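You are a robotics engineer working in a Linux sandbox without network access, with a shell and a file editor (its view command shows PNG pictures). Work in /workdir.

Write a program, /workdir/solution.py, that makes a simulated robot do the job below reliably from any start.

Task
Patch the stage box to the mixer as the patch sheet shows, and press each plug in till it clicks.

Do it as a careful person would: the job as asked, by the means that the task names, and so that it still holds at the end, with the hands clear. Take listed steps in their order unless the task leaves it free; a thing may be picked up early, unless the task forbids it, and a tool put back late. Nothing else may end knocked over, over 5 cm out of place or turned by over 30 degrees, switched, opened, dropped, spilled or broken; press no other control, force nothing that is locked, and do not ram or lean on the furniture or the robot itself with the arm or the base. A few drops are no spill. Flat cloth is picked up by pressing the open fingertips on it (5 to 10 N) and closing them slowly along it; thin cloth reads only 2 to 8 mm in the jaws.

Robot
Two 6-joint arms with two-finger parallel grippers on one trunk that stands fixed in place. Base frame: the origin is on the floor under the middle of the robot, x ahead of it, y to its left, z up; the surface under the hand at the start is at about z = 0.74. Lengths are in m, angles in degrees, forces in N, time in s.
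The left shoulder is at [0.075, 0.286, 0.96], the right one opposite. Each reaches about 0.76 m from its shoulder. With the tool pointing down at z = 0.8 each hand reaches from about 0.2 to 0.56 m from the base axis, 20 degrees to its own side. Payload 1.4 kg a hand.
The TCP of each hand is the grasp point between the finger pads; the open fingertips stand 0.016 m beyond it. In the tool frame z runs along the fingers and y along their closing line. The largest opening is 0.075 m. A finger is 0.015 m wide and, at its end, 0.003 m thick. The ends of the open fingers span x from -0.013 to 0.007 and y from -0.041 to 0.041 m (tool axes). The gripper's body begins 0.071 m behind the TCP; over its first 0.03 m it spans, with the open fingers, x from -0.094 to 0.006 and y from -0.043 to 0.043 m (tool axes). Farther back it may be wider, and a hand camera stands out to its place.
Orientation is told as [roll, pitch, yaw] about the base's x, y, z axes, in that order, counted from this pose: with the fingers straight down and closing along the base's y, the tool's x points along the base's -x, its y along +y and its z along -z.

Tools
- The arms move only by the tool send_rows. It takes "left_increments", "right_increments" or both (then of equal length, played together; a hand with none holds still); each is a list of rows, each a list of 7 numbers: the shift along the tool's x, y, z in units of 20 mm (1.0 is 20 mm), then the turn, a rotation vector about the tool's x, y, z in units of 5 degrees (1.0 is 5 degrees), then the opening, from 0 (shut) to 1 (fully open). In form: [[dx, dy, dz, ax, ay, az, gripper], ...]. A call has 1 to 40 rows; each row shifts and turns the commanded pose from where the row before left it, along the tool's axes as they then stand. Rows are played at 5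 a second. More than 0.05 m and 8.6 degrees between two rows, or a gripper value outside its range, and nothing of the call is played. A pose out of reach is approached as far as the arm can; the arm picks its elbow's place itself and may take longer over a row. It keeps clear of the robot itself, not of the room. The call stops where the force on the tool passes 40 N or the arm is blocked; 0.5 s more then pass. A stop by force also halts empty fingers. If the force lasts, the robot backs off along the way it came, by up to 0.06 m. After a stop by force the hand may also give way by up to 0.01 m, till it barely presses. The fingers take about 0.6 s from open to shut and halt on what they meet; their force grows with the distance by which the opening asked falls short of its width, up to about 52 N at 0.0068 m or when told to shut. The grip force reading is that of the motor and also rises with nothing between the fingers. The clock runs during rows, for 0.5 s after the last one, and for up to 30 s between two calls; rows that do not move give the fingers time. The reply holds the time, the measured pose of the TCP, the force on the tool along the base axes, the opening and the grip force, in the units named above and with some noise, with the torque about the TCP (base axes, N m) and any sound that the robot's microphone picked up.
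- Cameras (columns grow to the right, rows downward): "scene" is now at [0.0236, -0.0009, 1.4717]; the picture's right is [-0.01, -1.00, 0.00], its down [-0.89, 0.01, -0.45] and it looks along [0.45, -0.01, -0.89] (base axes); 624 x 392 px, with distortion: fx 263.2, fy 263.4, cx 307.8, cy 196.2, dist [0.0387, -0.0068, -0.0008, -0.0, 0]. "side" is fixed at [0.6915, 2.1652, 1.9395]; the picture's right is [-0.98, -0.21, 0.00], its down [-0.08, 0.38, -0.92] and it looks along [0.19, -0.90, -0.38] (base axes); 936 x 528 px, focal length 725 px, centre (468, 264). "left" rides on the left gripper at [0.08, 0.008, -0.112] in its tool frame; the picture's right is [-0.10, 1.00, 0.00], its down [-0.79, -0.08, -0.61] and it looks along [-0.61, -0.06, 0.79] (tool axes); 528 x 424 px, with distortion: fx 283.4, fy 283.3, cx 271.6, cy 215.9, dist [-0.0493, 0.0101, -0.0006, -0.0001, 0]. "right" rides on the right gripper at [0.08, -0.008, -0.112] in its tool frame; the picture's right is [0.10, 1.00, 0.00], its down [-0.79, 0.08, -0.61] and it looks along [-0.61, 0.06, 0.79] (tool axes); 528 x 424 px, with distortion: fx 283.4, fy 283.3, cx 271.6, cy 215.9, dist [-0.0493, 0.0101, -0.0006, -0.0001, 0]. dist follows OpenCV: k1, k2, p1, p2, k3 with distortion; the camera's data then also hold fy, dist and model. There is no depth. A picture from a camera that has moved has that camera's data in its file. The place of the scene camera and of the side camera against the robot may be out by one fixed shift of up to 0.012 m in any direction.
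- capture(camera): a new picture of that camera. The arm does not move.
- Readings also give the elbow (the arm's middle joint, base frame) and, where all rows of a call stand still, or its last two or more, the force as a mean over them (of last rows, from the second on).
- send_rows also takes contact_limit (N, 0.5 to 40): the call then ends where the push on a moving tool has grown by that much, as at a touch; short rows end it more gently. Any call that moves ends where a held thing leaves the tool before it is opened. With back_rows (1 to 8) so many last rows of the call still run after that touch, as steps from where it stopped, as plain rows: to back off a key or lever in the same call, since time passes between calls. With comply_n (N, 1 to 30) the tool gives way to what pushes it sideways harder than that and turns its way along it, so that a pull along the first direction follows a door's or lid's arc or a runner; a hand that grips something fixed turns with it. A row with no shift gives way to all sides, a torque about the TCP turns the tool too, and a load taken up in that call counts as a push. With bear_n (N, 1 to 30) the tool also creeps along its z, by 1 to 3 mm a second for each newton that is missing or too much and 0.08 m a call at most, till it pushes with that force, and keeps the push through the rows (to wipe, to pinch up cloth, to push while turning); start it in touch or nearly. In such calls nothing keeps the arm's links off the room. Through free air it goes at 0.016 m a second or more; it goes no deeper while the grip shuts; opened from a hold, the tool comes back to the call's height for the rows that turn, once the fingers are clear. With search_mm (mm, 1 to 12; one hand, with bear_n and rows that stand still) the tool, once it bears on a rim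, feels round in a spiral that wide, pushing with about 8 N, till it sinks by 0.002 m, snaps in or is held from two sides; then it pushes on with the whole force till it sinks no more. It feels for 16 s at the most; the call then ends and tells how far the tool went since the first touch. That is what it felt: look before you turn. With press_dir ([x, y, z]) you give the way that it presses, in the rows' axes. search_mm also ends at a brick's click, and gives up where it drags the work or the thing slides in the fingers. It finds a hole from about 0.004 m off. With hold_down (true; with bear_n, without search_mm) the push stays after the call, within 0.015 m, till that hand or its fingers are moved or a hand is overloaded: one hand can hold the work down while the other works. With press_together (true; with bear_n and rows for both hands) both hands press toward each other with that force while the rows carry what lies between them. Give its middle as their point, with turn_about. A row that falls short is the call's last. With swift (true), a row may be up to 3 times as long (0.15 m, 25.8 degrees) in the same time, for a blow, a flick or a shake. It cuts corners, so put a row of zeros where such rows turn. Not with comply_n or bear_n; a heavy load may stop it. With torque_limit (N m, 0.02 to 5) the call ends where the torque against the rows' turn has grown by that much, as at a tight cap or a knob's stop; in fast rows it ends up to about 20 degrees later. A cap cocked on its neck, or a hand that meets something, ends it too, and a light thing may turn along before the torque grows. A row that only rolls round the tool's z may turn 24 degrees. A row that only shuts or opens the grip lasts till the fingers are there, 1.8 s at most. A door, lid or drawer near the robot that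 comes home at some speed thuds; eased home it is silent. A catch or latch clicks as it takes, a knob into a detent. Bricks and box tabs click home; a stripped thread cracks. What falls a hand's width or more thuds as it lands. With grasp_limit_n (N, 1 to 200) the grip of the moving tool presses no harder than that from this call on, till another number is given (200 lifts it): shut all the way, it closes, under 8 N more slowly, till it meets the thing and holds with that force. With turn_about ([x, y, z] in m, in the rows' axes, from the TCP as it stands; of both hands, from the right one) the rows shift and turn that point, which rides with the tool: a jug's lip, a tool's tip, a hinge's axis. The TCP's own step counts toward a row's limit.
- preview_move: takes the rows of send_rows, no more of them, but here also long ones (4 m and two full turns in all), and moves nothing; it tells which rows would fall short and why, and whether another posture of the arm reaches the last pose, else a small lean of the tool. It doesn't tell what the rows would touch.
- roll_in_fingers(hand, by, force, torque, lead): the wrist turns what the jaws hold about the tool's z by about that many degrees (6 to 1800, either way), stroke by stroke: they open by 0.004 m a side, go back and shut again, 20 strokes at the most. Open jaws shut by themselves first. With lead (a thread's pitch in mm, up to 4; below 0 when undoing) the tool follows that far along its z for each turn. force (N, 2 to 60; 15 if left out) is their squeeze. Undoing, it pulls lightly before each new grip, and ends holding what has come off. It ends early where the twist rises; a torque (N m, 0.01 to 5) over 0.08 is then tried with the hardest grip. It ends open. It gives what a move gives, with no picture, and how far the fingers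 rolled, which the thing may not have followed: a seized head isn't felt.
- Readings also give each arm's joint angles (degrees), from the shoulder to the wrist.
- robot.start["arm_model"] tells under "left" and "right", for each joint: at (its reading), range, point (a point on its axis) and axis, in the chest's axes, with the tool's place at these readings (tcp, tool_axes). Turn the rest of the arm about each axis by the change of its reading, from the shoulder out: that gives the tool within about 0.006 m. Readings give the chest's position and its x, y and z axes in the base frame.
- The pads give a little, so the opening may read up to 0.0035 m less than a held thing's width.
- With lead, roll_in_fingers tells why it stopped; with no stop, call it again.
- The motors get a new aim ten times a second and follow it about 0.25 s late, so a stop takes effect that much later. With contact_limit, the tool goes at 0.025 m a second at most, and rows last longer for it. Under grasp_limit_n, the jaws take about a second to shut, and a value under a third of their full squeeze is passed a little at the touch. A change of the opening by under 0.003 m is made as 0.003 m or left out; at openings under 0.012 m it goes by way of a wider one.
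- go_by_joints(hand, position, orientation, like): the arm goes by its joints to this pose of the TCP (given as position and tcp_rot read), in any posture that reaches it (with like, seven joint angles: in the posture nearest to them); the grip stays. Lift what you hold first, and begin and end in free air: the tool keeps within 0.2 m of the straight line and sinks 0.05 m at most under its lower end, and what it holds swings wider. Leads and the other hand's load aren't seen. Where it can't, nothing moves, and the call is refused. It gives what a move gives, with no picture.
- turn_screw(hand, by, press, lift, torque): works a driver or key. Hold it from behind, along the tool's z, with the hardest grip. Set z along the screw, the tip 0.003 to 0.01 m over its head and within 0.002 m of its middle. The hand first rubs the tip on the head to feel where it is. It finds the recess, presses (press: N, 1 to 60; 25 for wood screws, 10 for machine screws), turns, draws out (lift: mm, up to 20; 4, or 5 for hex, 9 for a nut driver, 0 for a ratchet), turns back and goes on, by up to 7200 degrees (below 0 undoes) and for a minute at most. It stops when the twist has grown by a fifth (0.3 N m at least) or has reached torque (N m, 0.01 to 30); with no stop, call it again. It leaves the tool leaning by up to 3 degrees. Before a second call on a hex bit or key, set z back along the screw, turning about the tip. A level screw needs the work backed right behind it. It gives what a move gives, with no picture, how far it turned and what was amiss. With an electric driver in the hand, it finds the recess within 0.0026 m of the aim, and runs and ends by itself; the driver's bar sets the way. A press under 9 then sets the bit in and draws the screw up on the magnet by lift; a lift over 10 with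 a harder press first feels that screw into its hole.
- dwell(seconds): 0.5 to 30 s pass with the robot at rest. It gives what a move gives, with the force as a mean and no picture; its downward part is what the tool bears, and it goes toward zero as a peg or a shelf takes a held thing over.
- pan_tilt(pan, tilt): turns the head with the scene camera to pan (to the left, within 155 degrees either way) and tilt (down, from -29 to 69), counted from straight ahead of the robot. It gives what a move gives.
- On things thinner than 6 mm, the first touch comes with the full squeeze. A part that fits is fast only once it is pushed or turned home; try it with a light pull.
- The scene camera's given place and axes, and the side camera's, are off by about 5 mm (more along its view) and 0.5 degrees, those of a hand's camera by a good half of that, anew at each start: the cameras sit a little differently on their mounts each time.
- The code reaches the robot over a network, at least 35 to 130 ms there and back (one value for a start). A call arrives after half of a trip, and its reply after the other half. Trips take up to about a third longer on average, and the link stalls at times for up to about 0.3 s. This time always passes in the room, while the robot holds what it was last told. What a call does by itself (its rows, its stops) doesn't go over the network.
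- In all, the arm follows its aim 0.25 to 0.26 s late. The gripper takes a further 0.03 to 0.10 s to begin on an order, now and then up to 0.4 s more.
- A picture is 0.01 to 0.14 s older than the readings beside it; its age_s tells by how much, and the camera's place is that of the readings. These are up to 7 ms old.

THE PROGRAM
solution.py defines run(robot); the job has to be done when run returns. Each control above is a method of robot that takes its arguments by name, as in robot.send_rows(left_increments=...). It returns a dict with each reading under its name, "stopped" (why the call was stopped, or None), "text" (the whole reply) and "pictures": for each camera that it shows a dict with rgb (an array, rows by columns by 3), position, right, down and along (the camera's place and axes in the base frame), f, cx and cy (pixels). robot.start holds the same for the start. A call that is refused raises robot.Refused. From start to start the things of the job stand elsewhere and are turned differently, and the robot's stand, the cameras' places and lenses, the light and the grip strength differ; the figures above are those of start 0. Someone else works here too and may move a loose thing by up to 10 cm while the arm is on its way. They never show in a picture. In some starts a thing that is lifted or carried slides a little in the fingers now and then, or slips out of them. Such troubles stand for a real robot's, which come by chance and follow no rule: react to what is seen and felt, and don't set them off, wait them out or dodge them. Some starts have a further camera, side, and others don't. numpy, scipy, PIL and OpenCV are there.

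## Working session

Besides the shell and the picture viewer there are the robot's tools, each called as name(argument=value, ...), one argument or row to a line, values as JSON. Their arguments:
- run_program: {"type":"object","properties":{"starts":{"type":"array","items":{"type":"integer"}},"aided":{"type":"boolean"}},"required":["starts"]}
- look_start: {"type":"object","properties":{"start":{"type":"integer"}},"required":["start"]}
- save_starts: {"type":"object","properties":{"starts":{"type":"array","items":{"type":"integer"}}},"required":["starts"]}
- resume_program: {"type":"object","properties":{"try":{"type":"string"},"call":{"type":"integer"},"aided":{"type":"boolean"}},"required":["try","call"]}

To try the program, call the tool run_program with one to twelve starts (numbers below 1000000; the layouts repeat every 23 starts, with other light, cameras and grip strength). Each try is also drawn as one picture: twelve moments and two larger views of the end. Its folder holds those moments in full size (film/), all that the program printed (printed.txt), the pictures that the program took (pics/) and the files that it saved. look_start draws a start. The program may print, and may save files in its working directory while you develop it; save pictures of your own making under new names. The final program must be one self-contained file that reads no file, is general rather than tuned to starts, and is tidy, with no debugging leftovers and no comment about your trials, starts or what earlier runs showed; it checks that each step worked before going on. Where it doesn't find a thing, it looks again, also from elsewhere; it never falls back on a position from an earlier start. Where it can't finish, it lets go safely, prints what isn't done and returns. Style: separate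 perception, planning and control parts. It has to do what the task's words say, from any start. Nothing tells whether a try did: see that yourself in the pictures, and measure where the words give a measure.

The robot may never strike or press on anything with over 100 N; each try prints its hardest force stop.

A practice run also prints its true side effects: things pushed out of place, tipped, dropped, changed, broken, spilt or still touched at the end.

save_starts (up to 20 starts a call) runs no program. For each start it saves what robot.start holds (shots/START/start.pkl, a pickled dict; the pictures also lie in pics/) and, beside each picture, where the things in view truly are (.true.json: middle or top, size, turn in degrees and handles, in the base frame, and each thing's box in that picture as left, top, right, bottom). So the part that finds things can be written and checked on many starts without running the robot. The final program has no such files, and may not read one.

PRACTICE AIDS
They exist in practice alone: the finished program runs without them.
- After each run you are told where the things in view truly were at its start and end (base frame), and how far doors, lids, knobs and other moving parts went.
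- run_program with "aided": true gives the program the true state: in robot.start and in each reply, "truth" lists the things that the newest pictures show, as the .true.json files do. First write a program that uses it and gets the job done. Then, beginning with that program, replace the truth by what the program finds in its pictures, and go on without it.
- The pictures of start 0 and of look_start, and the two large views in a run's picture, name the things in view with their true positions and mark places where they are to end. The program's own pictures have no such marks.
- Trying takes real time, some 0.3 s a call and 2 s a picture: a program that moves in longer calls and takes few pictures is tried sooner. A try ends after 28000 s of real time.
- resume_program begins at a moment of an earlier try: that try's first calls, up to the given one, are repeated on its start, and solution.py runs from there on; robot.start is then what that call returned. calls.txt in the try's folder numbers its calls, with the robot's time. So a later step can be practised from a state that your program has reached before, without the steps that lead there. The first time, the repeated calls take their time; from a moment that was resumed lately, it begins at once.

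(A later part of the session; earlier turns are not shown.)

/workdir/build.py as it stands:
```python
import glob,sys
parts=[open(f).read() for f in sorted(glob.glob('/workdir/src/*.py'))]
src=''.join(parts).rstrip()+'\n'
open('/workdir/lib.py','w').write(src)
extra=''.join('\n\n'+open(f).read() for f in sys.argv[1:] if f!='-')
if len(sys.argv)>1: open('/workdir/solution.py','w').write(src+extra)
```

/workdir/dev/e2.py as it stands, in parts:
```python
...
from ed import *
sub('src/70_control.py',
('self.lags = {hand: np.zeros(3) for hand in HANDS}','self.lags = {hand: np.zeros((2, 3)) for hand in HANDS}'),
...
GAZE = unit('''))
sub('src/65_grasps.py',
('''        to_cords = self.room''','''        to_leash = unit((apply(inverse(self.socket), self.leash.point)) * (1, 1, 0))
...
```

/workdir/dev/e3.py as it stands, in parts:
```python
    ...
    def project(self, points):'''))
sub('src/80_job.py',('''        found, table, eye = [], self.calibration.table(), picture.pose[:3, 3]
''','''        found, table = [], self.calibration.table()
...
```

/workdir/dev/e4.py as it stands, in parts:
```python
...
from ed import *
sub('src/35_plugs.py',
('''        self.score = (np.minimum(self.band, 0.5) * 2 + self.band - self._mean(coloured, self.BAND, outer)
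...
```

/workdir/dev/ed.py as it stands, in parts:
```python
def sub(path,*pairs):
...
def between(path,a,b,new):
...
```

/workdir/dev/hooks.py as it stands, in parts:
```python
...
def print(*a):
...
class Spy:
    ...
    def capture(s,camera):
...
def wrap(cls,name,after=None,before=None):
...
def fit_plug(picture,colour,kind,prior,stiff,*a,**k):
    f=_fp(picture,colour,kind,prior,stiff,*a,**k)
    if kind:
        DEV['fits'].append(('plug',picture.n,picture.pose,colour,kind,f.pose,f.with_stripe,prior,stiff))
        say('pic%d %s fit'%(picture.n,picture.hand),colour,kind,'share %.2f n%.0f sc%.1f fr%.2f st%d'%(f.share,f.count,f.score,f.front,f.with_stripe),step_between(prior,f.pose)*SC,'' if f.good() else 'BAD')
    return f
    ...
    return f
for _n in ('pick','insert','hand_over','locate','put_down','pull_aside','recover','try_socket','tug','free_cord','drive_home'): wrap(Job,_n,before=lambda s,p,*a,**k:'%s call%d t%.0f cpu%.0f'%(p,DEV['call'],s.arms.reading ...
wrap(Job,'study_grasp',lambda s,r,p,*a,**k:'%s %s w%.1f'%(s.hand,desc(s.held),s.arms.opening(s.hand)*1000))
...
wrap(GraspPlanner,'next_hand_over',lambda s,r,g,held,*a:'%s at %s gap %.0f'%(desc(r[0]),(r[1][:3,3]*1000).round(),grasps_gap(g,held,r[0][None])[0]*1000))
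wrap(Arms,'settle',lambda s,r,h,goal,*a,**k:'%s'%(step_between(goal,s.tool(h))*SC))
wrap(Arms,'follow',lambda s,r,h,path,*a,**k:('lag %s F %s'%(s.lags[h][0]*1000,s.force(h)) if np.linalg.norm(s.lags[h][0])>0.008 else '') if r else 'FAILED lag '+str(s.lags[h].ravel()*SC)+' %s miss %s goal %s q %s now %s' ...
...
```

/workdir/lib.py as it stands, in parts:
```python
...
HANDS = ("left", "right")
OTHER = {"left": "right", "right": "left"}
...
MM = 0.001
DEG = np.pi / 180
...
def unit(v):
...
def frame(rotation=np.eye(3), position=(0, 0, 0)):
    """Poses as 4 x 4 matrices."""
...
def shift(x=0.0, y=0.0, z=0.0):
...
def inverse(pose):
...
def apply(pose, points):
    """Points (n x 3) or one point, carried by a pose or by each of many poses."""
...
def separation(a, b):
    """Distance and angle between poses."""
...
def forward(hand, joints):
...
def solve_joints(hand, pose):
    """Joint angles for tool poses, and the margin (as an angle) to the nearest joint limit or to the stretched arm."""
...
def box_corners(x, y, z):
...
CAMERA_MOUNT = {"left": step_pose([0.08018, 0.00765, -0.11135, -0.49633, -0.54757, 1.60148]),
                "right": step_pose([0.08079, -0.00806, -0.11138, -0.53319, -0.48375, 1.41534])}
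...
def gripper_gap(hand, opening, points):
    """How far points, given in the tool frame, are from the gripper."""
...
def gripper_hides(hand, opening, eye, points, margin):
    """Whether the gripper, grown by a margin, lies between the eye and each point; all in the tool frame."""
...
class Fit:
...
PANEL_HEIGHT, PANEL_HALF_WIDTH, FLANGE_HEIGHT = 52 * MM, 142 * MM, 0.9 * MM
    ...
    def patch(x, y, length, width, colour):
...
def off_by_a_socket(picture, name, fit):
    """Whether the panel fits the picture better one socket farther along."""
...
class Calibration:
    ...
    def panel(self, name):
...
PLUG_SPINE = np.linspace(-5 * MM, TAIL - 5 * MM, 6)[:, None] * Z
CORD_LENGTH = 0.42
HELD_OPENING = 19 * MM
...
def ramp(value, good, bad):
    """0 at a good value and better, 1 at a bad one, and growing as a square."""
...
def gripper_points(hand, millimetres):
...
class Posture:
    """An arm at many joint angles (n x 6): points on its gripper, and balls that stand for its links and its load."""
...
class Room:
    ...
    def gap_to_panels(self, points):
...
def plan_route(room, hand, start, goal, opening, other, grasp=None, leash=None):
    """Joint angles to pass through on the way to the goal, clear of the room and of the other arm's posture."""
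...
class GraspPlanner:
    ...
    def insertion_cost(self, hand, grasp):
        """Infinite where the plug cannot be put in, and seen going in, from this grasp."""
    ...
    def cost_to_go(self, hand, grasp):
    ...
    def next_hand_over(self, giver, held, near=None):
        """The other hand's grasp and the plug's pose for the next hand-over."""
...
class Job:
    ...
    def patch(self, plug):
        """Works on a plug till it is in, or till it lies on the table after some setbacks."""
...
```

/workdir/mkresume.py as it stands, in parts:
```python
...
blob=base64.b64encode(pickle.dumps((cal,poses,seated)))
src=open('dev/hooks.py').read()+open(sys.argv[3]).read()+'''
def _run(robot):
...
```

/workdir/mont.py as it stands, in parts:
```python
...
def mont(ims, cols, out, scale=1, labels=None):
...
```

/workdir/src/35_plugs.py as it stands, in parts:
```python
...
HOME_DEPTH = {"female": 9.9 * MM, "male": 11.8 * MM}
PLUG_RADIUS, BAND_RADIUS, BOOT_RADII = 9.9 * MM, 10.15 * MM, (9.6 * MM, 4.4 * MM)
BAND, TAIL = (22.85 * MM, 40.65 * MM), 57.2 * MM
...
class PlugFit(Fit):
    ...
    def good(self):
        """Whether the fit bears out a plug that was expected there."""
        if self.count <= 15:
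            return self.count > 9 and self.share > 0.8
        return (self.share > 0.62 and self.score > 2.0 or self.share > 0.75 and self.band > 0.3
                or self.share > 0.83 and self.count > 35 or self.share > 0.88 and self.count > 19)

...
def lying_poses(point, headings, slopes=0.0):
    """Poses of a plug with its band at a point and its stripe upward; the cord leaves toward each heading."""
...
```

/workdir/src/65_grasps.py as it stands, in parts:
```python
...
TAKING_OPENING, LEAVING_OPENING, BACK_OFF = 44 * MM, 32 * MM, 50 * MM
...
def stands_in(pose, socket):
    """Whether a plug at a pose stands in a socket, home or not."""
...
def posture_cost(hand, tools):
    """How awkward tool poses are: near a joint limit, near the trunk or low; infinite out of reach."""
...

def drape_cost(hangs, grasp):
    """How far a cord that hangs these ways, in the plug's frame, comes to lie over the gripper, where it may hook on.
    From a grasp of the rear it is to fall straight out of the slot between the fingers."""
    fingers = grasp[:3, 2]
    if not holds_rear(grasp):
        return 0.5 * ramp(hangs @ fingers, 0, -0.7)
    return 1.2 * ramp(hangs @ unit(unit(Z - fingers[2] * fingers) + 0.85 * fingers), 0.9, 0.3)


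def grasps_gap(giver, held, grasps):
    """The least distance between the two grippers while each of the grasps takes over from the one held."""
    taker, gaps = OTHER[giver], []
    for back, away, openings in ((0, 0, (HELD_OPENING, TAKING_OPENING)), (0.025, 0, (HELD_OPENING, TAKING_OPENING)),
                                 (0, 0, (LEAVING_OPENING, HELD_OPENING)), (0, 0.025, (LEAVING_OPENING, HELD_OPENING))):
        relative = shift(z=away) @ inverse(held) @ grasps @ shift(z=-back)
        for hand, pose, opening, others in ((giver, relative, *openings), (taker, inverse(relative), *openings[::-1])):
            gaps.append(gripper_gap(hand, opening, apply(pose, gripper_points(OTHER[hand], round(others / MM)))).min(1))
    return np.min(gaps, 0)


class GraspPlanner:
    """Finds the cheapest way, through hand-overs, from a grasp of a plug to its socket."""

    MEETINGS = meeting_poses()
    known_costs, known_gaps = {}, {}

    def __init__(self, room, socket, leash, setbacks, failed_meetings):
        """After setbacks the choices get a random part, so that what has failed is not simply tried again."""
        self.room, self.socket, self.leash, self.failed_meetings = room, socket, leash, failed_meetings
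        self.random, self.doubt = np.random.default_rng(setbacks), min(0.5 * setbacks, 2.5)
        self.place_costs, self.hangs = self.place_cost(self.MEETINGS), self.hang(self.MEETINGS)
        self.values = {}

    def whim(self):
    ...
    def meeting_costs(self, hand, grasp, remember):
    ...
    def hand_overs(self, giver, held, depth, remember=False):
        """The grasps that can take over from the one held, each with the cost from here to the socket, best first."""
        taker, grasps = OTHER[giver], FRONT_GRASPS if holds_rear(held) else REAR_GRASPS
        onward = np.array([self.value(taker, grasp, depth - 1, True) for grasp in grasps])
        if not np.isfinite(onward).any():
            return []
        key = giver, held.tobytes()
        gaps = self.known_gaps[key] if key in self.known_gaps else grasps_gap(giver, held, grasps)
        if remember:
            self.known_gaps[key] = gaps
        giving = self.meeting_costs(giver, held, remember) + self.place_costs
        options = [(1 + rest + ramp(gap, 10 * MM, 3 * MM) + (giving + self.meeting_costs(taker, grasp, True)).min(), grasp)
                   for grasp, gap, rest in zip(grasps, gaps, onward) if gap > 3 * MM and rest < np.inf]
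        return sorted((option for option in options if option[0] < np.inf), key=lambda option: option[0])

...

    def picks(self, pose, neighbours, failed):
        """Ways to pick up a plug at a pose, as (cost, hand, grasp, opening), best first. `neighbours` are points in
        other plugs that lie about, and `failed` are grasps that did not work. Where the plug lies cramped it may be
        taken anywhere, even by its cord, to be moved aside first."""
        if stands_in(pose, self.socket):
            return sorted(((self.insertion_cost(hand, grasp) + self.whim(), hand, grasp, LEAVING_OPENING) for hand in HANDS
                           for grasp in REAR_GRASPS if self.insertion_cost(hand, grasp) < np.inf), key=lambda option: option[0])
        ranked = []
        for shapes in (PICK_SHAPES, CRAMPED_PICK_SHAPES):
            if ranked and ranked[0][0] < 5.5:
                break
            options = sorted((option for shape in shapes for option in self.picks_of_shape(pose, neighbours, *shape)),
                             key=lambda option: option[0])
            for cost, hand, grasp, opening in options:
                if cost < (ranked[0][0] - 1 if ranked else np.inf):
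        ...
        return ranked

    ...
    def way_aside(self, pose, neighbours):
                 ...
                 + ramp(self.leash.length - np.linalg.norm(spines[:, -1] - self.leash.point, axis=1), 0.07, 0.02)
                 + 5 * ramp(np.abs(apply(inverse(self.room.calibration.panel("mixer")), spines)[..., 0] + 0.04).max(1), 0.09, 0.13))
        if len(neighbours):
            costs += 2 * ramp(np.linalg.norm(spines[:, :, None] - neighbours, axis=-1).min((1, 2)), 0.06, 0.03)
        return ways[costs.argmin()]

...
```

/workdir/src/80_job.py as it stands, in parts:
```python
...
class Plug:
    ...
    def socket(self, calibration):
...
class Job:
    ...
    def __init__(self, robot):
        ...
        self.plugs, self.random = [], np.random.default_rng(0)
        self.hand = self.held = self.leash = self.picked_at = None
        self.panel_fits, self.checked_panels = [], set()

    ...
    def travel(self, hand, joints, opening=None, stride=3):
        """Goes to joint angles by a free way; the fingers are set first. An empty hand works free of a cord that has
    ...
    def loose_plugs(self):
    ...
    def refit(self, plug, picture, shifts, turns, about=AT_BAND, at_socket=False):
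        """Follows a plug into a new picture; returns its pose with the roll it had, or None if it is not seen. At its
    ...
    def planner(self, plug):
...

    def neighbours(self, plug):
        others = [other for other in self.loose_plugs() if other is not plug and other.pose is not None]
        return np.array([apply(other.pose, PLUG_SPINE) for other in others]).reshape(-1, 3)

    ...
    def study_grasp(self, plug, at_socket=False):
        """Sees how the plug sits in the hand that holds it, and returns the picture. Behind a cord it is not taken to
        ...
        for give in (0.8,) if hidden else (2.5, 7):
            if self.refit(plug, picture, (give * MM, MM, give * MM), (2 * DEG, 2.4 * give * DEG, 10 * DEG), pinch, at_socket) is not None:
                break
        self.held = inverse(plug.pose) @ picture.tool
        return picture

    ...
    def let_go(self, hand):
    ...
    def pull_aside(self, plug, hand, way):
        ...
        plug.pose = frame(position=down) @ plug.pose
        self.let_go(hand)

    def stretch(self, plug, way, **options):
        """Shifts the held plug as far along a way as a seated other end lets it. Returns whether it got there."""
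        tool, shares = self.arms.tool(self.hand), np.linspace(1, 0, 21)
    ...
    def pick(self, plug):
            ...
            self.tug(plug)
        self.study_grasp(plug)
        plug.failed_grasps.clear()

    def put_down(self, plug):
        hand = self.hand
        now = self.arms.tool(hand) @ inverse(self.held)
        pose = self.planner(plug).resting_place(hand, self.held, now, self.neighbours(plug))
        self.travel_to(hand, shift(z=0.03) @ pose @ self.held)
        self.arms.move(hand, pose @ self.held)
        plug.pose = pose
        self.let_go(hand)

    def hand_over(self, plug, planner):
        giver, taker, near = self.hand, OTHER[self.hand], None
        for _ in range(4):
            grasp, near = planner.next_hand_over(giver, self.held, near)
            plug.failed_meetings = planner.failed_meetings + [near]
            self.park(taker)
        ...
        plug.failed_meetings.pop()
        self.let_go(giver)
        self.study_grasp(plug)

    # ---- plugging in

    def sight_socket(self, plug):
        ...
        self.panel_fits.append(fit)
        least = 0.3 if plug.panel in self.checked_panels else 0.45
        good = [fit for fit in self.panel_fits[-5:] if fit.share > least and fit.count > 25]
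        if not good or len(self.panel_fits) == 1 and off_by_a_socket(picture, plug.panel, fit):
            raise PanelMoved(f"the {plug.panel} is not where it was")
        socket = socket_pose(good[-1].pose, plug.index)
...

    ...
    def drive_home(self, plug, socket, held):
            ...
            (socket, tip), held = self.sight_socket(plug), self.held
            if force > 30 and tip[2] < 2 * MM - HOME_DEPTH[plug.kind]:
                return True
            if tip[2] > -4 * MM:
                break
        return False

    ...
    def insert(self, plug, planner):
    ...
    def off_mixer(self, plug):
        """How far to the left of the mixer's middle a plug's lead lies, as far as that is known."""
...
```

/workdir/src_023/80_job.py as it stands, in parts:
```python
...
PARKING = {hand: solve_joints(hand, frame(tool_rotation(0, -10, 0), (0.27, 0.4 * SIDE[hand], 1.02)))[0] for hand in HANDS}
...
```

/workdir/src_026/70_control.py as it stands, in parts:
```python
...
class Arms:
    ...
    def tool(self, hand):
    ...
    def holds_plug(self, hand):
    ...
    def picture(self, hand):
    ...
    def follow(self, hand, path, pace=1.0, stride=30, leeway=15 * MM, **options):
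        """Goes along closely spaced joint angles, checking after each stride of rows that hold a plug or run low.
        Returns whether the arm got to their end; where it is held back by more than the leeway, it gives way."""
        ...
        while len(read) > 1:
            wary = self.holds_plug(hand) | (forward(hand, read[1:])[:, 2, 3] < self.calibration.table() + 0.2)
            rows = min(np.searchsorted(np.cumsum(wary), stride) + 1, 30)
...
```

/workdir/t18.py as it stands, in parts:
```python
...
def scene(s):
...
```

```bash
cd /workdir && cat > e1.py <<'EOF'
import sys;sys.path.insert(0,'dev')
from ed import *
p='src/65_grasps.py'
between(p,'def grasps_gap(','class GraspPlanner','''def grasps_gap(giver, held, grasps):
    """The least distance between the two grippers while each of the grasps takes over from the one held."""
    taker, gaps = OTHER[giver], []
    for back, away, openings in ((0.025, 0, (HELD_OPENING, TAKING_OPENING)), (0, 0, (HELD_OPENING, TAKING_OPENING)),
                                 (0, 0, (HELD_OPENING, HELD_OPENING)), (0, 0, (LEAVING_OPENING, HELD_OPENING)),
                                 (0, 0.025, (LEAVING_OPENING, HELD_OPENING))):
        relative = shift(z=away) @ inverse(held) @ grasps @ shift(z=-back)
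        for hand, pose, opening, others in ((giver, relative, *openings), (taker, inverse(relative), *openings[::-1])):
            gaps.append(gripper_gap(hand, opening, apply(pose, gripper_points(OTHER[hand], round(others / MM)))).min(1))
    return np.min(gaps, 0)


def pairing_costs(giver, held, grasps):
    """How ill each of the grasps suits the one held: the grippers must not touch, and the taker has to see the plug."""
    gaps, costs = grasps_gap(giver, held, grasps), np.full(len(grasps), np.inf)
    eyes = apply(grasps @ shift(z=-0.03), CAMERA_MOUNT[OTHER[giver]][:3, 3])
    for k in np.flatnonzero(gaps > 3 * MM):
        near_side = PLUG_SPINE + PLUG_RADIUS * unit(eyes[k] * (1, 1, 0))
        hidden = gripper_hides(giver, HELD_OPENING, apply(inverse(held), eyes[k]), apply(inverse(held), near_side), MM)
        costs[k] = ramp(gaps[k], 10 * MM, 3 * MM) + 2 * ramp(hidden.mean(), 0.45, 0.7)
    return costs


''')
sub(p,("known_costs, known_gaps = {}, {}","known_costs, known_pairings = {}, {}"),
("""        gaps = self.known_gaps[key] if key in self.known_gaps else grasps_gap(giver, held, grasps)
        if remember:
            self.known_gaps[key] = gaps
""","""        pairings = self.known_pairings[key] if key in self.known_pairings else pairing_costs(giver, held, grasps)
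        if remember:
            self.known_pairings[key] = pairings
"""),
("""        options = [(1 + rest + ramp(gap, 10 * MM, 3 * MM) + (giving + self.meeting_costs(taker, grasp, True)).min(), grasp)
                   for grasp, gap, rest in zip(grasps, gaps, onward) if gap > 3 * MM and rest < np.inf]
""","""        options = [(1 + rest + (giving + self.meeting_costs(taker, grasp, True)).min(), grasp)
                   for grasp, rest in zip(grasps, pairings + onward) if rest < np.inf]
"""),
("""    def picks(self, pose, neighbours, failed):""",'''    def landing_place(self, side, neighbours):
        """A pose for the lead's other end, to one side of the panels: in the open, and where its cord will not drag it."""
        spots = apply(self.room.calibration.panel("stage box"), box_corners(
            np.arange(-0.2, 0, 0.02), side * np.arange(0.2, 0.4, 0.015), [PLUG_RADIUS - PANEL_HEIGHT]))
        ways = (self.socket[:3, 3] - spots)[:, :2]
        poses = lying_poses(spots, np.arctan2(ways[:, 1], ways[:, 0]))
        spines = apply(poses, PLUG_SPINE)
        costs = (ramp(np.linalg.norm(ways, axis=1), 0.26, 0.36) + ramp(self.room.gap_to_panels(spines).min(1), 0.1, 0.05)
                 + ramp(spots[:, 0], 0.45, 0.55) + 3 * ramp(gap_to_neighbours(spines, neighbours), 0.08, 0.04))
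        return poses[costs.argmin()]

    def hoist(self, hand, held, now, landing):
        """Joint angles at which the whole lead hangs over a landing place, and those at which its lower end lies there."""
        nose, tail = apply(landing, PLUG_SPINE[[0, -1]])
        places = np.array([nose + (CORD_LENGTH + 0.1) * Z, tail + 0.05 * landing[:3, 2] + (CORD_LENGTH - 0.1) * Z])
        poses = np.array([frame(self.MEETINGS[:3000, :3, :3], place) @ shift(z=-TAIL) for place in places])
        hangs, joints = -poses[0, :, 2, :3], solve_joints(hand, poses @ held)[0]
        costs = (posture_cost(hand, poses @ held).sum(0) + ramp(hangs @ held[:3, 2], 0.1, -0.4) + ramp(hangs[:, 2], 0.5, -0.2)
                 + 0.4 * separation(now, poses[0])[1])
        for k in np.argsort(costs)[:100]:
            if costs[k] < np.inf and self.room.gap(Posture(hand, joints[:, k], HELD_OPENING, held)).min() > 0.025:
                return joints[:, k]
        return []

    def picks(self, pose, neighbours, failed):'''),
("""0.09, 0.13))
        if len(neighbours):
            costs += 2 * ramp(np.linalg.norm(spines[:, :, None] - neighbours, axis=-1).min((1, 2)), 0.06, 0.03)
""","""0.09, 0.13)
                 + 2 * ramp(gap_to_neighbours(spines, neighbours), 0.06, 0.03))
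"""),
("""        if len(neighbours):
            costs += ramp(np.linalg.norm(spots[:, None] - neighbours, axis=-1).min(1), 0.07, 0.04)
""","""        costs += ramp(gap_to_neighbours(spots[:, None], neighbours), 0.07, 0.04)
"""),
("def drape_cost(",'''def gap_to_neighbours(spines, neighbours):
    """The least distance of each set of points from any of the neighbouring points."""
    return np.linalg.norm(spines[:, :, None] - neighbours, axis=-1).min((1, 2), initial=1.0)


def drape_cost('''))
p='src/80_job.py'
sub(p,('''        self.study_grasp(plug)
        plug.failed_grasps.clear()
''','''        self.study_grasp(plug)
        plug.failed_grasps.clear()
        if not stands_in(pose, planner.socket) and self.may_be_entwined(plug):
            self.shake_out(plug, planner)

    def may_be_entwined(self, plug):
        """Whether a lead that is not begun lies on the same side as the loose end of one that is."""
        return plug.partner not in self.room.seated and any(
            end.partner in self.room.seated and self.off_mixer(end) * self.off_mixer(plug) > 0 for end in self.loose_plugs())

    def lift_clear(self, plug, planner):
        """Lifts a whole lead off the table, so that no cord lies on it any more, and lays its other end down again."""
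        landing = planner.landing_place(np.sign(self.off_mixer(plug)), self.neighbours(plug, plug.partner))
        for joints in planner.hoist(self.hand, self.held, plug.pose, landing):
            self.travel(self.hand, joints)
            plug.partner.pose, plug.pose = landing, self.arms.tool(self.hand) @ inverse(self.held)
'''.replace('shake_out','lift_clear')),
("""    def neighbours(self, plug):
        others = [other for other in self.loose_plugs() if other is not plug and other.pose is not None]""",
"""    def neighbours(self, *plugs):
        others = [other for other in self.loose_plugs() if other not in plugs and other.pose is not None]"""),
("""        least = 0.3 if plug.panel in self.checked_panels else 0.45
        good = [fit for fit in self.panel_fits[-5:] if fit.share > least and fit.count > 25]
        if not good or len(self.panel_fits) == 1 and off_by_a_socket(picture, plug.panel, fit):
""","""        checked = plug.panel in self.checked_panels
        good = [fit for fit in self.panel_fits[-5:] if fit.share > (0.3 if checked else 0.45) and fit.count > 25]
        if not good or not checked and len(self.panel_fits) == 1 and off_by_a_socket(picture, plug.panel, fit):
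"""),
("""            if self.refit(plug, picture, (give * MM, MM, give * MM), (2 * DEG, 2.4 * give * DEG, 10 * DEG), pinch, at_socket) is not None:
                break
""","""            seen = self.refit(plug, picture, (give * MM, MM, give * MM), (2 * DEG, 2.4 * give * DEG, 10 * DEG), pinch, at_socket)
            if seen is not None:
                break
"""),
("""        self.held = inverse(plug.pose) @ picture.tool
        return picture""","""        self.held, self.held_in_sight = inverse(plug.pose) @ picture.tool, seen is not None
        return picture"""),
("self.hand = self.held = self.leash = self.picked_at = None","self.hand = self.held = self.held_in_sight = self.leash = self.picked_at = None"),
("if force > 30 and tip[2] < 2 * MM - HOME_DEPTH[plug.kind]:","if force > 30 and self.held_in_sight and np.linalg.norm(tip + (HOME_DEPTH[plug.kind] + MM) * Z) < 3 * MM:"),
('''            if tip[2] > -4 * MM:
''','''            if tip[2] > -4 * MM or np.linalg.norm(tip[:2]) > 5 * MM:
'''),
("""                    self.let_go(hand)
        if isinstance""","""                    self.let_go(hand)
                    with suppress(Trouble):
                        self.travel(hand, PARKING[hand], stride=1)
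        if isinstance"""),
("""        self.let_go(giver)
        self.study_grasp(plug)
""","""        self.let_go(giver)
        self.travel(giver, PARKING[giver], stride=2)
        self.study_grasp(plug)
"""))
sub('src/70_control.py',("wary = self.holds_plug(hand) | (forward","wary = any(map(self.holds_plug, HANDS)) | (forward"),
("checking after each stride of rows that hold a plug or run low.","checking after each stride of rows while a plug is held or they run low."))
sub('src/35_plugs.py',("or self.share > 0.83 and self.count > 35","or self.share > 0.7 and self.count > 32"))
sub('dev/hooks.py',("'tug','free_cord','drive_home')","'tug','free_cord','drive_home','lift_clear')"),
("wrap(Arms,'settle'","wrap(GraspPlanner,'hoist',lambda s,r,h,held,now,l:'%s land %s'%([(forward(h,q)[:3,3]*1000).round() for q in r],apply(l,22*MM*Z)*1000))\nwrap(Arms,'grip',lambda s,r,h,o:'w%.1f'%(s.opening(h)*1000) if o==0 and not s.holds_plug(h) else '')\nwrap(Arms,'settle'"),
("    if kind:\n","    if kind and 'least_score' not in k:\n"))
EOF
python3 e1.py && python3 build.py && cat t52.py mkresume.py; cat dev/b1.py
```

```text
"""offline dry run of the planner: order, grasps, routes"""
from t18 import *
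from multiprocessing import Pool
def one(s):
    TT,cal,room=scene(s);J=Job.__new__(Job);J.calibration,J.room,J.plugs=cal,room,[]
    for col in SH:
        ends=[Plug(col,k,SOCKET_NAMES[PANEL_OF[k]][SH[col][i]]) for i,k in enumerate(KINDS)];ends[0].partner,ends[1].partner=ends[::-1];J.plugs+=ends
        for e in ends:
            if str(e) not in TT or str(e.partner) not in TT: return '%d missing'%s
            c,o=np.array(TT[str(e)]['centre']),np.array(TT[str(e.partner)]['centre']);d=(c-o)*np.sign(c[1]-o[1]);e.pose=lying_poses(c,np.arctan2(-d[0],d[1]))@shift(z=.009)
    txt='%2d x%.2f'%(s,cal.places[0][0]);t0=time.process_time()
    while J.loose_plugs():
        p=min(J.loose_plugs(),key=J.awkwardness);P=J.planner(p);ops=P.picks(p.pose,J.neighbours(p),[]);txt+='\n%s%s'%(p.colour[0],p.kind[0].upper())
        try:
            cost,h,g,op=ops[0];M=None;n=0
            while P.insertion_cost(h,g)>=max(3.5,P.cost_to_go(h,g)+.5):
                g,M=P.next_hand_over(h,g);h=OTHER[h];n+=1
            txt+=' %.1f H%d %s%s %.1f'%(cost,n,h[0],desc(g)[3:5],P.insertion_cost(h,g))
            goal=P.socket@shift(z=.033)@g;a=P.upright_place(h,g,M);V=forward(h,a)@inverse(g);i=lambda v:(v*100).round().astype(int);txt+=' %s h%s A%s M%s V%s'%(desc(g)[7:],(P.hang(M[None])[0]@g[:3,:3]).round(1),i(J.leash.point),i(M[:3,3]),i(V[:3,3]))
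            r=plan_route(room,h,a,solve_joints(h,goal)[0],HELD_OPENING,Posture(OTHER[h],PARKING[OTHER[h]],.03),g,J.leash)
            path=np.vstack([joint_line(x,y,DEG) for x,y in zip([a]+r,r)]);nose=apply(inverse(P.socket)@forward(h,path)@inverse(g),-.012*Z)
            txt+=' v%d/%.0f'%(len(r)-1,100*np.hypot(*nose[nose[:,2]<.09,:2].T).max())
        except (Trouble,IndexError) as e: txt+=' !!'+str(e)[:12]
        room.seated.append(p)
        if p.partner not in room.seated: p.partner.pose=frame(position=J.leash.point-apply(p.partner.pose,TAIL*Z))@p.partner.pose
    return txt+' %.0fs'%(time.process_time()-t0)
if __name__=='__main__':
    for t in Pool(4).map(one,list(map(int,sys.argv[1:]))): print(t)
"""python3 mkresume.py RUN pic body.py: a dev program that rebuilds the job's state at a picture and runs body(job,P)"""
from show import *
import base64,re,os
L,pic,d=load(sys.argv[1]);n=int(sys.argv[2]);log=open(d+'/log.txt').read();log=log[:log.index('pic%d '%(n+1))] if 'pic%d '%(n+1) in log else log
cal=dict(L['cal']);first={}
for i,nm in enumerate(re.findall(r'add_sight pic\d+ \w+ (mixer|stage box).*NEW PLACE',log)): first[nm]=i
cal['place_of']=first
poses={'%s %s plug'%(f[3],f[4]):f[5] for f in L['fits'] if f[0]=='plug' and f[1]<=n}
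seated=re.findall(r'> drive_home (\w+ \w+ plug)',log)
blob=base64.b64encode(pickle.dumps((cal,poses,seated)))
src=open('dev/hooks.py').read()+open(sys.argv[3]).read()+'''
def _run(robot):
    import base64
    cal,poses,seated=pickle.loads(base64.b64decode(%r));job=Job(robot);job.calibration.__dict__.update(cal);job.room.keep_off_sheet();P={}
    for col,a,b in [('red','A','3'),('blue','B','1'),('yellow','C','6'),('green','E','2'),('orange','F','5')]:
        ends=[Plug(col,'female',a),Plug(col,'male',b)];ends[0].partner,ends[1].partner=ends[::-1];job.plugs+=ends
        for e in ends: e.pose=poses.get(str(e));P[col[0]+e.kind[0].upper()]=e
    job.room.seated=[p for s in dict.fromkeys(seated) for p in job.plugs if str(p)==s]
    for h in HANDS: job.arms.grips[h]=0 if job.arms.opening(h)<0.022 else job.arms.opening(h)
    body(job,P)
'''%blob
open('dev/_resume.py','w').write(src);os.system('python3 build.py dev/_resume.py')
def body(job,P):
    h=[h for h in HANDS if job.arms.holds_plug(h)][0]
    job.arms.relax(h);job.let_go(h);job.arms.picture(h)
    wrap(Job,'give_way',lambda s,r,h:s.arms.picture(h).n)
    job.travel(h,PARKING[h],stride=1);job.look_into_sockets(job.room.seated[-1:])
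```

```bash
cd /workdir && python3 - <<'EOF'
s=open('t52.py').read()
a=s.index("            cost,h,g,op=ops[0]");b=s.index("        except (Trouble")
s=s[:a]+'''            cost,h,g,op=ops[0];M=None;n=0;i=lambda v:(v*100).round().astype(int)
            if J.may_be_entwined(p):
                l=P.landing_place(np.sign(J.off_mixer(p)),J.neighbours(p,p.partner));q=P.hoist(h,g,p.pose,l);p.partner.pose=l
                txt+='L%s'%i(apply(inverse(cal.panel('stage box'))@l,.03*Z)[:2])
                if len(q):
                    T=forward(h,q[0])@inverse(g);txt+='t%.1f r%.0f'%(T[2,2],separation(T,p.pose)[1]/DEG)
                    txt+=' v%d'%len(plan_route(room,h,solve_joints(h,shift(z=.06)@p.pose@g)[0],q[0],HELD_OPENING,Posture(OTHER[h],PARKING[OTHER[h]],.03),g,J.leash))
                else: txt+='NONE'
                P=J.planner(p)
            while P.insertion_cost(h,g)>=max(3.5,P.cost_to_go(h,g)+.5):
                g,M=P.next_hand_over(h,g);h=OTHER[h];n+=1
            txt+=' %.1f H%d'%(cost,n)
'''+s[b:]
s=s.replace("txt+='\\n%s%s'","txt+=' | %s%s'").replace('Pool(4)','Pool(2)')
open('t60.py','w').write(s)
EOF
python3 t60.py 0 1 3 4 7 8 9 12 | grep -v '^278'; grep -n '> pick red female' runs/026_start{55,60}/log.txt;grep -n '> pick orange female' runs/026_start58/log.txt
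```

```text
 0 x0.39 | bF 2.2 H1 | gF 4.4 H2 | oFL[-4 23]t-0.2 r117 v1 4.9 H1 | oM 1.8 H1 | yFL[-6 28]t-0.3 r97 v1 5.2 H2 | rFL[ -6 -25]t-0.5 r83 v1 2.5 H1 | rM 1.7 H1 | yM 2.0 H1 | gM 3.5 H2 | bM 2.5 H1 56s
 1 x0.49 | bF 2.1 H1 | gF 3.8 H2 | oFL[-12  25]t-0.3 r104 v1 2.0 H1 | oM 1.7 H1 | yFL[-14  26]t-0.1 r67 v1 2.2 H1 | rFL[-12 -23]t-0.3 r93 v1 4.0 H1 | rM 1.9 H1 | yM 1.9 H1 | gM 2.8 H1 | bM 2.1 H1 51s
 3 x0.46 | bF 2.0 H1 | gF 3.4 H2 | oFL[-6 25]t-0.3 r80 v1 2.8 H1 | oM 1.6 H1 | yFL[-12  28]t-0.3 r73 v1 2.8 H1 | rFL[ -4 -25]t-0.3 r95 v1 3.9 H1 | rM 1.6 H1 | yM 2.0 H1 | gM 1.9 H1 | bM 2.2 H1 37s
 4 x0.40 | bF 1.8 H1 | gF 4.4 H2 | oFL[-2 25]t-0.2 r87 v1 3.0 H1 | oM 1.9 H1 | yFL[-6 29]t-0.3 r102 v1 2.0 H1 | rFL[ -6 -25]t-0.4 r104 v2 3.8 H2 | rM 1.6 H1 | yM 2.1 H1 | gM 2.7 H1 | bM 2.0 H1 42s
 7 x0.45 | bF 2.0 H1 | gF 3.8 H2 | oFL[-8 25]t-0.3 r89 v1 2.0 H1 | oM 1.6 H1 | yFL[-12  26]t-0.3 r114 v1 5.1 H1 | rFL[-10 -23]t-0.3 r88 v1 3.4 H1 | rM 1.8 H1 | yM 1.9 H1 | gM 2.7 H1 | bM 2.7 H1 37s
 8 x0.34 | bF 4.1 H2 | gF 3.6 H2 | oFL[-2 25]t-0.2 r81 v1 3.2 H1 | oM 1.9 H1 | yFL[-4 28]t-0.2 r93 v1 2.7 H1 | rFL[ -2 -25]t-0.3 r80 v1 3.4 H1 | rM 2.3 H1 | yM 2.1 H1 | gM 3.7 H2 | bM 3.9 H2 41s
 9 x0.44 | bF 1.7 H1 | gF 3.3 H2 | oFL[-2 26]t-0.2 r86 v1 2.8 H1 | oM 1.6 H1 | yFL[-8 31]t-0.3 r99 v1 1.9 H1 | rFL[ -2 -25]t-0.4 r92 v1 2.3 H1 | rM 1.9 H1 | yM 1.9 H1 | gM 1.9 H1 | bM 2.0 H1 31s
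12 x0.39 | bF 1.9 H1 | gF 4.0 H2 | oFL[-2 25]t-0.3 r88 v1 1.9 H1 | oM 1.7 H1 | yFL[-6 29]t-0.3 r81 v1 3.2 H1 | rFL[ -6 -25]t-0.3 r72 v1 2.8 H1 | rM 2.2 H1 | yM 1.9 H1 | gM 3.5 H2 | bM 3.6 H2 39s
runs/026_start55/log.txt:360:> pick red female plug call473 t676 cpu96
runs/026_start60/log.txt:389:> pick red female plug call553 t812 cpu101
178:> pick orange female plug call249 t377 cpu63
```

```bash
cd /workdir && cat > dev/b1.py <<'EOF'
def body(job,P):
    wrap(Job,'travel',lambda s,r,h,*a,**k:(s.arms.robot.capture(camera='side' if 'side' in s.arms.robot.start['pictures'] or 0 else 'scene') and 'shot') if s.arms.tool(h)[2,3]>1.2 else '')
    wrap(Job,'lift_clear',lambda s,r,*a:s.arms.robot.capture(camera='scene') and 'shot')
    for _ in range(2):
        p=min(job.loose_plugs(),key=job.awkwardness);job.patch(p);job.arms.robot.capture(camera='scene')
EOF
python3 mkresume.py 026_start58 51 dev/b1.py
```

```text
(no output)
```

resume_program(
  try="026_start58",
  call=249,
)

```text
start 58: the program ran to its end; ended at 895 s after 436 calls; force stops 0; side effects: none; picture: runs/029_start58/film.png
truly, at the start (base frame, m): red lead middle [0.542, -0.479, 0.744]; red female plug middle [0.398, -0.475, 0.75], turned 93.0 degrees; red male plug middle [0.403, -0.525, 0.75], turned -60.0 degrees; blue lead middle [0.529, 0.032, 0.745]; blue female plug middle [0.374, 0.061, 0.75], turned 78.0 degrees; blue male plug middle [0.401, 0.017, 0.75], turned 66.0 degrees; yellow lead middle [0.407, 0.329, 0.744]; yellow female plug middle [0.27, 0.281, 0.75], turned 102.0 degrees; yellow male plug middle [0.294, 0.237, 0.75], turned -52.0 degrees; green lead middle [0.385, -0.356, 0.744]; green female plug middle [0.242, -0.374, 0.75], turned -69.0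 degrees; green male plug middle [0.255, -0.422, 0.75], turned -60.0 degrees; orange lead middle [0.544, 0.083, 0.745]; orange female plug middle [0.433, 0.169, 0.75], turned -117.0 degrees; orange male plug middle [0.404, 0.134, 0.75], turned 68.0 degrees; six channel mixer middle [0.329, -0.159, 0.77], turned -85.0 degrees
truly, at the end (base frame, m): red lead middle [0.533, -0.178, 0.857]; red female plug middle [0.508, -0.05, 0.817], turned 0.0 degrees; red male plug middle [0.502, -0.359, 0.763], turned 177.0 degrees; blue lead middle [0.59, -0.078, 0.801]; blue female plug middle [0.508, -0.094, 0.817], turned 1.0 degrees; blue male plug middle [0.473, 0.024, 0.75], turned 55.0 degrees; yellow lead middle [0.407, 0.329, 0.744]; yellow female plug middle [0.27, 0.281, 0.75], turned 102.0 degrees; yellow male plug middle [0.294, 0.237, 0.75], turned -52.0 degrees; green lead middle [0.473, -0.337, 0.789]; green female plug middle [0.508, -0.226, 0.817], turned -2.0 degrees; green male plug middle [0.277, -0.42, 0.75], turned 111.0 degrees; orange lead middle [0.494, -0.536, 0.748]; orange female plug middle [0.429, -0.499, 0.75], turned -119.0 degrees; orange male plug middle [0.577, -0.391, 0.75], turned -36.0 degrees; six channel mixer middle [0.329, -0.159, 0.77], turned -85.0 degrees
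SEATED 3 oF4
```

```bash
cd /workdir && python3 mkresume.py 026_start55 95 dev/b1.py
```

```text
(no output)
```

resume_program(
  try="026_start55",
  call=473,
)

```text
start 55: the program ran to its end; ended at 1005 s after 257 calls; force stops 0; side effects: none; picture: runs/030_start55/film.png
truly, at the start (base frame, m): red lead middle [0.556, -0.413, 0.745]; red female plug middle [0.412, -0.411, 0.75], turned 79.0 degrees; red male plug middle [0.418, -0.46, 0.75], turned 96.0 degrees; blue lead middle [0.608, 0.044, 0.744]; blue female plug middle [0.494, 0.129, 0.75], turned -175.0 degrees; blue male plug middle [0.467, 0.087, 0.75], turned 169.0 degrees; yellow lead middle [0.598, 0.305, 0.744]; yellow female plug middle [0.461, 0.353, 0.75], turned 63.0 degrees; yellow male plug middle [0.452, 0.304, 0.75], turned -91.0 degrees; green lead middle [0.587, -0.351, 0.745]; green female plug middle [0.45, -0.303, 0.75], turned -105.0 degrees; green male plug middle [0.443, -0.351, 0.75], turned -94.0 degrees; orange lead middle [0.486, 0.215, 0.744]; orange female plug middle [0.341, 0.22, 0.75], turned 80.0 degrees; orange male plug middle [0.347, 0.17, 0.75], turned -74.0 degrees; six channel mixer middle [0.374, -0.116, 0.77], turned -88.0 degrees
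truly, at the end (base frame, m): red lead middle [0.567, -0.096, 0.88]; red female plug middle [0.559, -0.001, 0.817], turned 1.0 degrees; red male plug middle [0.439, -0.092, 0.816], turned 2.0 degrees; blue lead middle [0.606, 0.0, 0.809]; blue female plug middle [0.558, -0.044, 0.817], turned 3.0 degrees; blue male plug middle [0.458, 0.082, 0.755], turned 56.0 degrees; yellow lead middle [0.609, 0.008, 0.797]; yellow female plug middle [0.558, -0.088, 0.817], turned 1.0 degrees; yellow male plug middle [0.482, 0.155, 0.75], turned 41.0 degrees; green lead middle [0.603, -0.268, 0.787]; green female plug middle [0.559, -0.176, 0.817], turned 0.0 degrees; green male plug middle [0.44, -0.356, 0.75], turned 102.0 degrees; orange lead middle [0.471, -0.254, 0.905]; orange female plug middle [0.558, -0.22, 0.817], turned 1.0 degrees; orange male plug middle [0.443, -0.18, 0.816], turned 4.0 degrees; six channel mixer middle [0.374, -0.116, 0.77], turned -88.0 degrees
SEATED 7
```

```bash
cd /workdir && cat > scenes.py <<'EOF'
import sys,glob,cv2
from mont import mont
fs=[f for r in sys.argv[1:] for f in sorted(glob.glob('runs/%s*/pics/*scene.png'%r)) if '/000' not in f];print(len(fs))
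mont([cv2.resize(cv2.imread(f)[40:270,160:460],None,fx=1.33,fy=1.33,interpolation=cv2.INTER_CUBIC) for f in fs],4,'v/a.png',1,[f[5:8]+f[-13:] for f in fs])
EOF
python3 scenes.py 029 030; grep -hE 'hoist|!!|scan|FAIL' runs/029*/log.txt runs/030*/log.txt | cut -c1-150
```

```text
10
  scan pic1 om[385 135 748] of[420 172 749] bm[382   9 751]
  hoist [array([ 440.,  156., 1296.]), array([ 446.,   49., 1096.])] land [476.7  94.6 751.4]
!! orange female plug: the right hand missed the orange female plug
 follow FAILED lag [-11.4  11.6   3.3   1.9   0.9   2.2] right miss [ 3.2  3.8 32.3 -0.4  0.3 -0.4] goal [ 403.3   45.1 1015.4] q [26.7 35.5 73.2 48.8
 follow FAILED lag [-15.5  13.8   3.4   1.5   1.1   2.8] right miss [-123.1  469.9   37.   -46.1   37.7   39.6] goal [ 270. -400. 1020.] q [-23.5  -6.
  follow FAILED lag [-11.2  14.3  -1.    2.4   0.9   3.1] right miss [ 38.9  -8.7  -8.8 -10.4  -1.4  19.7] goal [ 421.5   56.2 1019.6] q [29.2 48.1 42
 follow FAILED lag [-15.   16.   -1.3   1.1   1.    3.3] right miss [-113.1  454.8   -0.3  -44.9   30.5   46.5] goal [ 270. -400. 1020.] q [-23.5  -6.
  follow FAILED lag [-11.    6.1 -16.1  -1.6   4.1   1. ] right miss [ -1.1 -21.   21.9   3.5  -3.5  11.9] goal [ 397.2   47.9 1086.5] q [26.9 37.7 55
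 follow FAILED lag [-14.2  11.8  -4.1   0.7   1.4   2.7] right miss [-118.6  454.4  -18.3  -49.    35.7   31.3] goal [ 270. -400. 1020.] q [-23.5  -6.
  follow FAILED lag [-15.8  11.3  -3.3   0.7   3.1   2.6] right miss [31.   5.7 14.1  3.6  9.6  9. ] goal [ 409.2   30.4 1050. ] q [25.9 26.1 78.4 39.
 follow FAILED lag [-14.   13.7  -5.3   0.8   2.2   2.5] right miss [-112.8  451.8  -14.5  -50.2   32.9   28.6] goal [ 270. -400. 1020.] q [-23.5  -6.
 follow FAILED lag [-20.4  12.3  -5.1   0.2   3.6   4. ] right miss [-138.5  444.9  -36.   -72.2   47.6   27. ] goal [ 270. -400. 1020.] q [-23.5  -6.
 follow FAILED lag [-27.5  16.9   8.9   2.4   2.2   6. ] right miss [-130.   435.3  -14.3  -64.7   45.9   40. ] goal [ 270. -400. 1020.] q [-23.5  -6.
 follow FAILED lag [-17.6  13.1   9.7   2.7   0.3   4. ] right miss [-96.7 450.4  12.2 -57.7  64.5  39.6] goal [ 270. -400. 1020.] q [-23.5  -6.9 100.
  follow FAILED lag [-15.   12.7   6.    2.1   0.5   4.3] right miss [13.4 16.5  4.  -0.1  3.3  3.7] goal [368.7  22.2 995.3] q [ 24.2  29.6 101.9   5
 follow FAILED lag [-23.9  16.3   9.5   2.6   1.4   5.5] right miss [-89.6 420.5  15.4 -73.   33.4  14.8] goal [ 270. -400. 1020.] q [-23.5  -6.9 100.
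  follow FAILED lag [-15.6   9.9  -5.1  -0.9   1.2   3.5] right miss [  4.4 -10.4  12.4   4.4   3.7   1.7] goal [ 365.3    2.  1049.2] q [ 21.7  18.8 
 follow FAILED lag [-27.8  16.1   0.6   1.    1.5   6.6] right miss [-89.7 409.7  -6.3 -80.6  22.9  15.5] goal [ 270. -400. 1020.] q [-23.5  -6.9 100.
  follow FAILED lag [-22.1  17.2   3.4   2.1   0.6   5.7] right miss [ 30.8  -0.3  -5.4 -49.1  -6.6  58.4] goal [ 362.3   13.5 1060.6] q [36.6 28.3 54
 follow FAILED lag [-22.3  14.4  -0.8   1.3   1.5   5.4] right miss [-76.2 389.1 -18.3 -80.6  24.8  10.6] goal [ 270. -400. 1020.] q [-23.5  -6.9 100.
  follow FAILED lag [-17.8  19.5   4.2   2.3   1.3   4.1] right miss [ 13.6  27.9 -30.  -18.7  -3.9 -44.1] goal [ 307.7  -16.2 1018.9] q [23.1 32.9 88
 follow FAILED lag [-18.7  14.    4.7   1.5   0.8   4.5] right miss [-67.  374.1 -20.9 -80.5  25.6   5.7] goal [ 270. -400. 1020.] q [-23.5  -6.9 100.
  follow FAILED lag [ -0.4   3.8 -20.9  -2.9   2.9   0.3] right miss [ -0.1 -20.7  15.5   0.7  -0.2   7.1] goal [ 332.1  -37.2 1073.4] q [19.2 23.1 83
 follow FAILED lag [-21.   17.5   5.5   2.7   2.    4.1] right miss [-59.2 367.8 -18.7 -75.3  16.7 -11. ] goal [ 270. -400. 1020.] q [-23.5  -6.9 100.
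!! orange female plug: the right arm was held up on its way
 follow FAILED lag [-9.1 23.2  5.5  3.8 -0.8  3.7] right miss [-35.6 341.7   6.8 -68.2  20.6 -23.1] goal [ 270. -400. 1020.] q [-23.5  -6.9 100.9  74.
 follow FAILED lag [-20.1  18.4   9.3   3.5   1.8   4.7] right miss [-48.2 341.5 -19.  -74.9   9.1 -17.4] goal [ 270. -400. 1020.] q [-23.5  -6.9 100.
 follow FAILED lag [-23.1  16.6   9.    3.2   0.9   6. ] right miss [-34.  353.5   2.2 -77.7  -1.7 -17.5] goal [ 270. -400. 1020.] q [-23.5  -6.9 100.
  follow FAILED lag [  0.5  -1.7 -19.8  -3.4   3.7  -1.8] right miss [28.4 -4.8 13.9  1.9 -1.1 29.4] goal [ 314.4  -45.  1043.6] q [ 21.2   4.9 104.9 
 follow FAILED lag [-17.1  14.6   1.6   2.4   1.1   4.2] right miss [-35.6 352.6  15.9 -72.1  -8.3 -30.3] goal [ 270. -400. 1020.] q [-23.5  -6.9 100.
 follow FAILED lag [-9.5 15.2  6.5  2.6 -0.7  2.7] right miss [-20.1 353.3  16.1 -79.8  18.3 -19.6] goal [ 270. -400. 1020.] q [-23.5  -6.9 100.9  74.
  follow FAILED lag [  3.8  -4.8 -18.9  -4.6   2.6  -0.6] right miss [14.8 -6.4 -5.6  1.7  0.9 18.5] goal [ 280.1  -29.3 1015.2] q [ 25.8  19.5  94.  
 follow FAILED lag [-9.5 18.5 -2.3  2.9 -0.   3.6] right miss [-23.9 329.2  31.  -72.   -2.7 -49.1] goal [ 270. -400. 1020.] q [-23.5  -6.9 100.9  74.
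  follow FAILED lag [ -3.5  -7.1 -19.5  -5.1   3.5  -0.4] right miss [27.3 -6.4  3.1  1.8  5.1  6.5] goal [ 321.8  -37.9 1027.7] q [ 21.5  18.8  91.4 
 follow FAILED lag [-10.3  18.3  -0.1   2.6   0.9   3.8] right miss [-40.4 355.4  33.1 -75.8 -10.1 -55.8] goal [ 270. -400. 1020.] q [-23.5  -6.9 100.
 follow FAILED lag [-11.5  16.2   4.5   2.6  -0.5   4. ] right miss [-26.7 317.6  56.9 -70.4 -21.3 -59.9] goal [ 270. -400. 1020.] q [-23.5  -6.9 100.
  follow FAILED lag [  9.5  -2.8 -17.1  -4.9   2.6  -4.2] right miss [ 17.4 -17.3  -2.6   4.3   6.5   6.2] goal [279.6 -59.6 989.3] q [ 19.   -2.2 130
 follow FAILED lag [-12.6  13.2   0.    2.3  -0.2   4.8] right miss [-32.3 316.8  61.3 -65.7 -31.6 -59.6] goal [ 270. -400. 1020.] q [-23.5  -6.9 100.
  follow FAILED lag [18.5  0.8  0.7  2.  -2.4 -2.3] right miss [  0.7 -17.9  -8.6   6.4  -1.6   2.8] goal [305.5 -55.8 936.4] q [ 28.9  17.9  99.6  64
 follow FAILED lag [-4.8 21.2 -1.   2.5 -0.1  4. ] right miss [-66.9 301.2  75.9 -49.7 -23.4 -91.4] goal [ 270. -400. 1020.] q [-23.5  -6.9 100.9  74.
  follow FAILED lag [  0.3  -7.  -16.7  -3.3   1.1  -0.9] right miss [ 6.8  2.2 -9.8 -0.2  6.8  5.1] goal [349.6 -52.8 958.6] q [ 21.6  18.7  99.1  57
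 follow FAILED lag [-7.9 17.9 -1.7  1.8  0.3  3.2] right miss [-79.  308.2  76.2 -53.8 -28.6 -91.6] goal [ 270. -400. 1020.] q [-23.5  -6.9 100.9  74.
 follow FAILED lag [-8.5 18.1 -1.   2.2  1.1  3.8] right miss [ -96.3  291.6   66.4  -41.6  -33.9 -103.4] goal [ 270. -400. 1020.] q [-23.5  -6.9 100.
!! orange female plug: the right arm was held up on its way
 follow FAILED lag [-3.5 14.2 -8.8  1.1  0.5  0.3] right miss [ -3.7 -12.8  45.7   2.6  -1.5  -1.1] goal [ 364.3 -120.7  962.7] q [  16.7   25.1   82.
 follow FAILED lag [-3.8 19.  -4.2  0.9  0.8  2.9] right miss [ -86.3  286.8   75.8  -50.3  -24.  -104.8] goal [ 270. -400. 1020.] q [-23.5  -6.9 100.
 follow FAILED lag [ 4.3 22.   1.7  3.3 -1.2  2.5] right miss [ -98.4  282.4   77.   -27.7  -15.9 -113.3] goal [ 270. -400. 1020.] q [-23.5  -6.9 100.
 follow FAILED lag [-14.3  16.4   0.4   1.5   1.3   3.7] right miss [ -94.1  264.    75.5  -44.8  -42.9 -100.2] goal [ 270. -400. 1020.] q [-23.5  -6.
 follow FAILED lag [ 3.5  9.6  0.3  1.  -0.9  0.7] right miss [ -74.1  242.    58.9  -42.4  -30.8 -100.9] goal [ 270. -400. 1020.] q [-23.5  -6.9 100.
 follow FAILED lag [  7.  -15.   12.3  -3.1  -1.7  -1.1] left miss [ -80.6   55.4 -129.7    0.1  -24.5   23.8] goal [376.3  90.  798. ] q [ 44.2  30. 
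!! orange female plug: the left arm was held up on its way
  scan pic11 rm[ 390 -526  751] rf[ 382 -477  751] of[ 456 -526  784] om[ 523 -371  754]
  hoist [array([ 388., -445., 1299.]), array([ 407., -340., 1099.])] land [ 435.3 -399.7  751.4]
!! SEATED 3 oF4
  scan pic1 rm[ 417 -459  751] rf[ 407 -402  752] gm[ 438 -355  751]
  hoist [array([ 489., -405., 1295.]), array([ 494., -298., 1095.])] land [ 537.1 -363.   751.9]
  scan pic20 rm[ 598 -346  756]
  scan pic21 rm[ 600 -346  752]
!! SEATED 7
```

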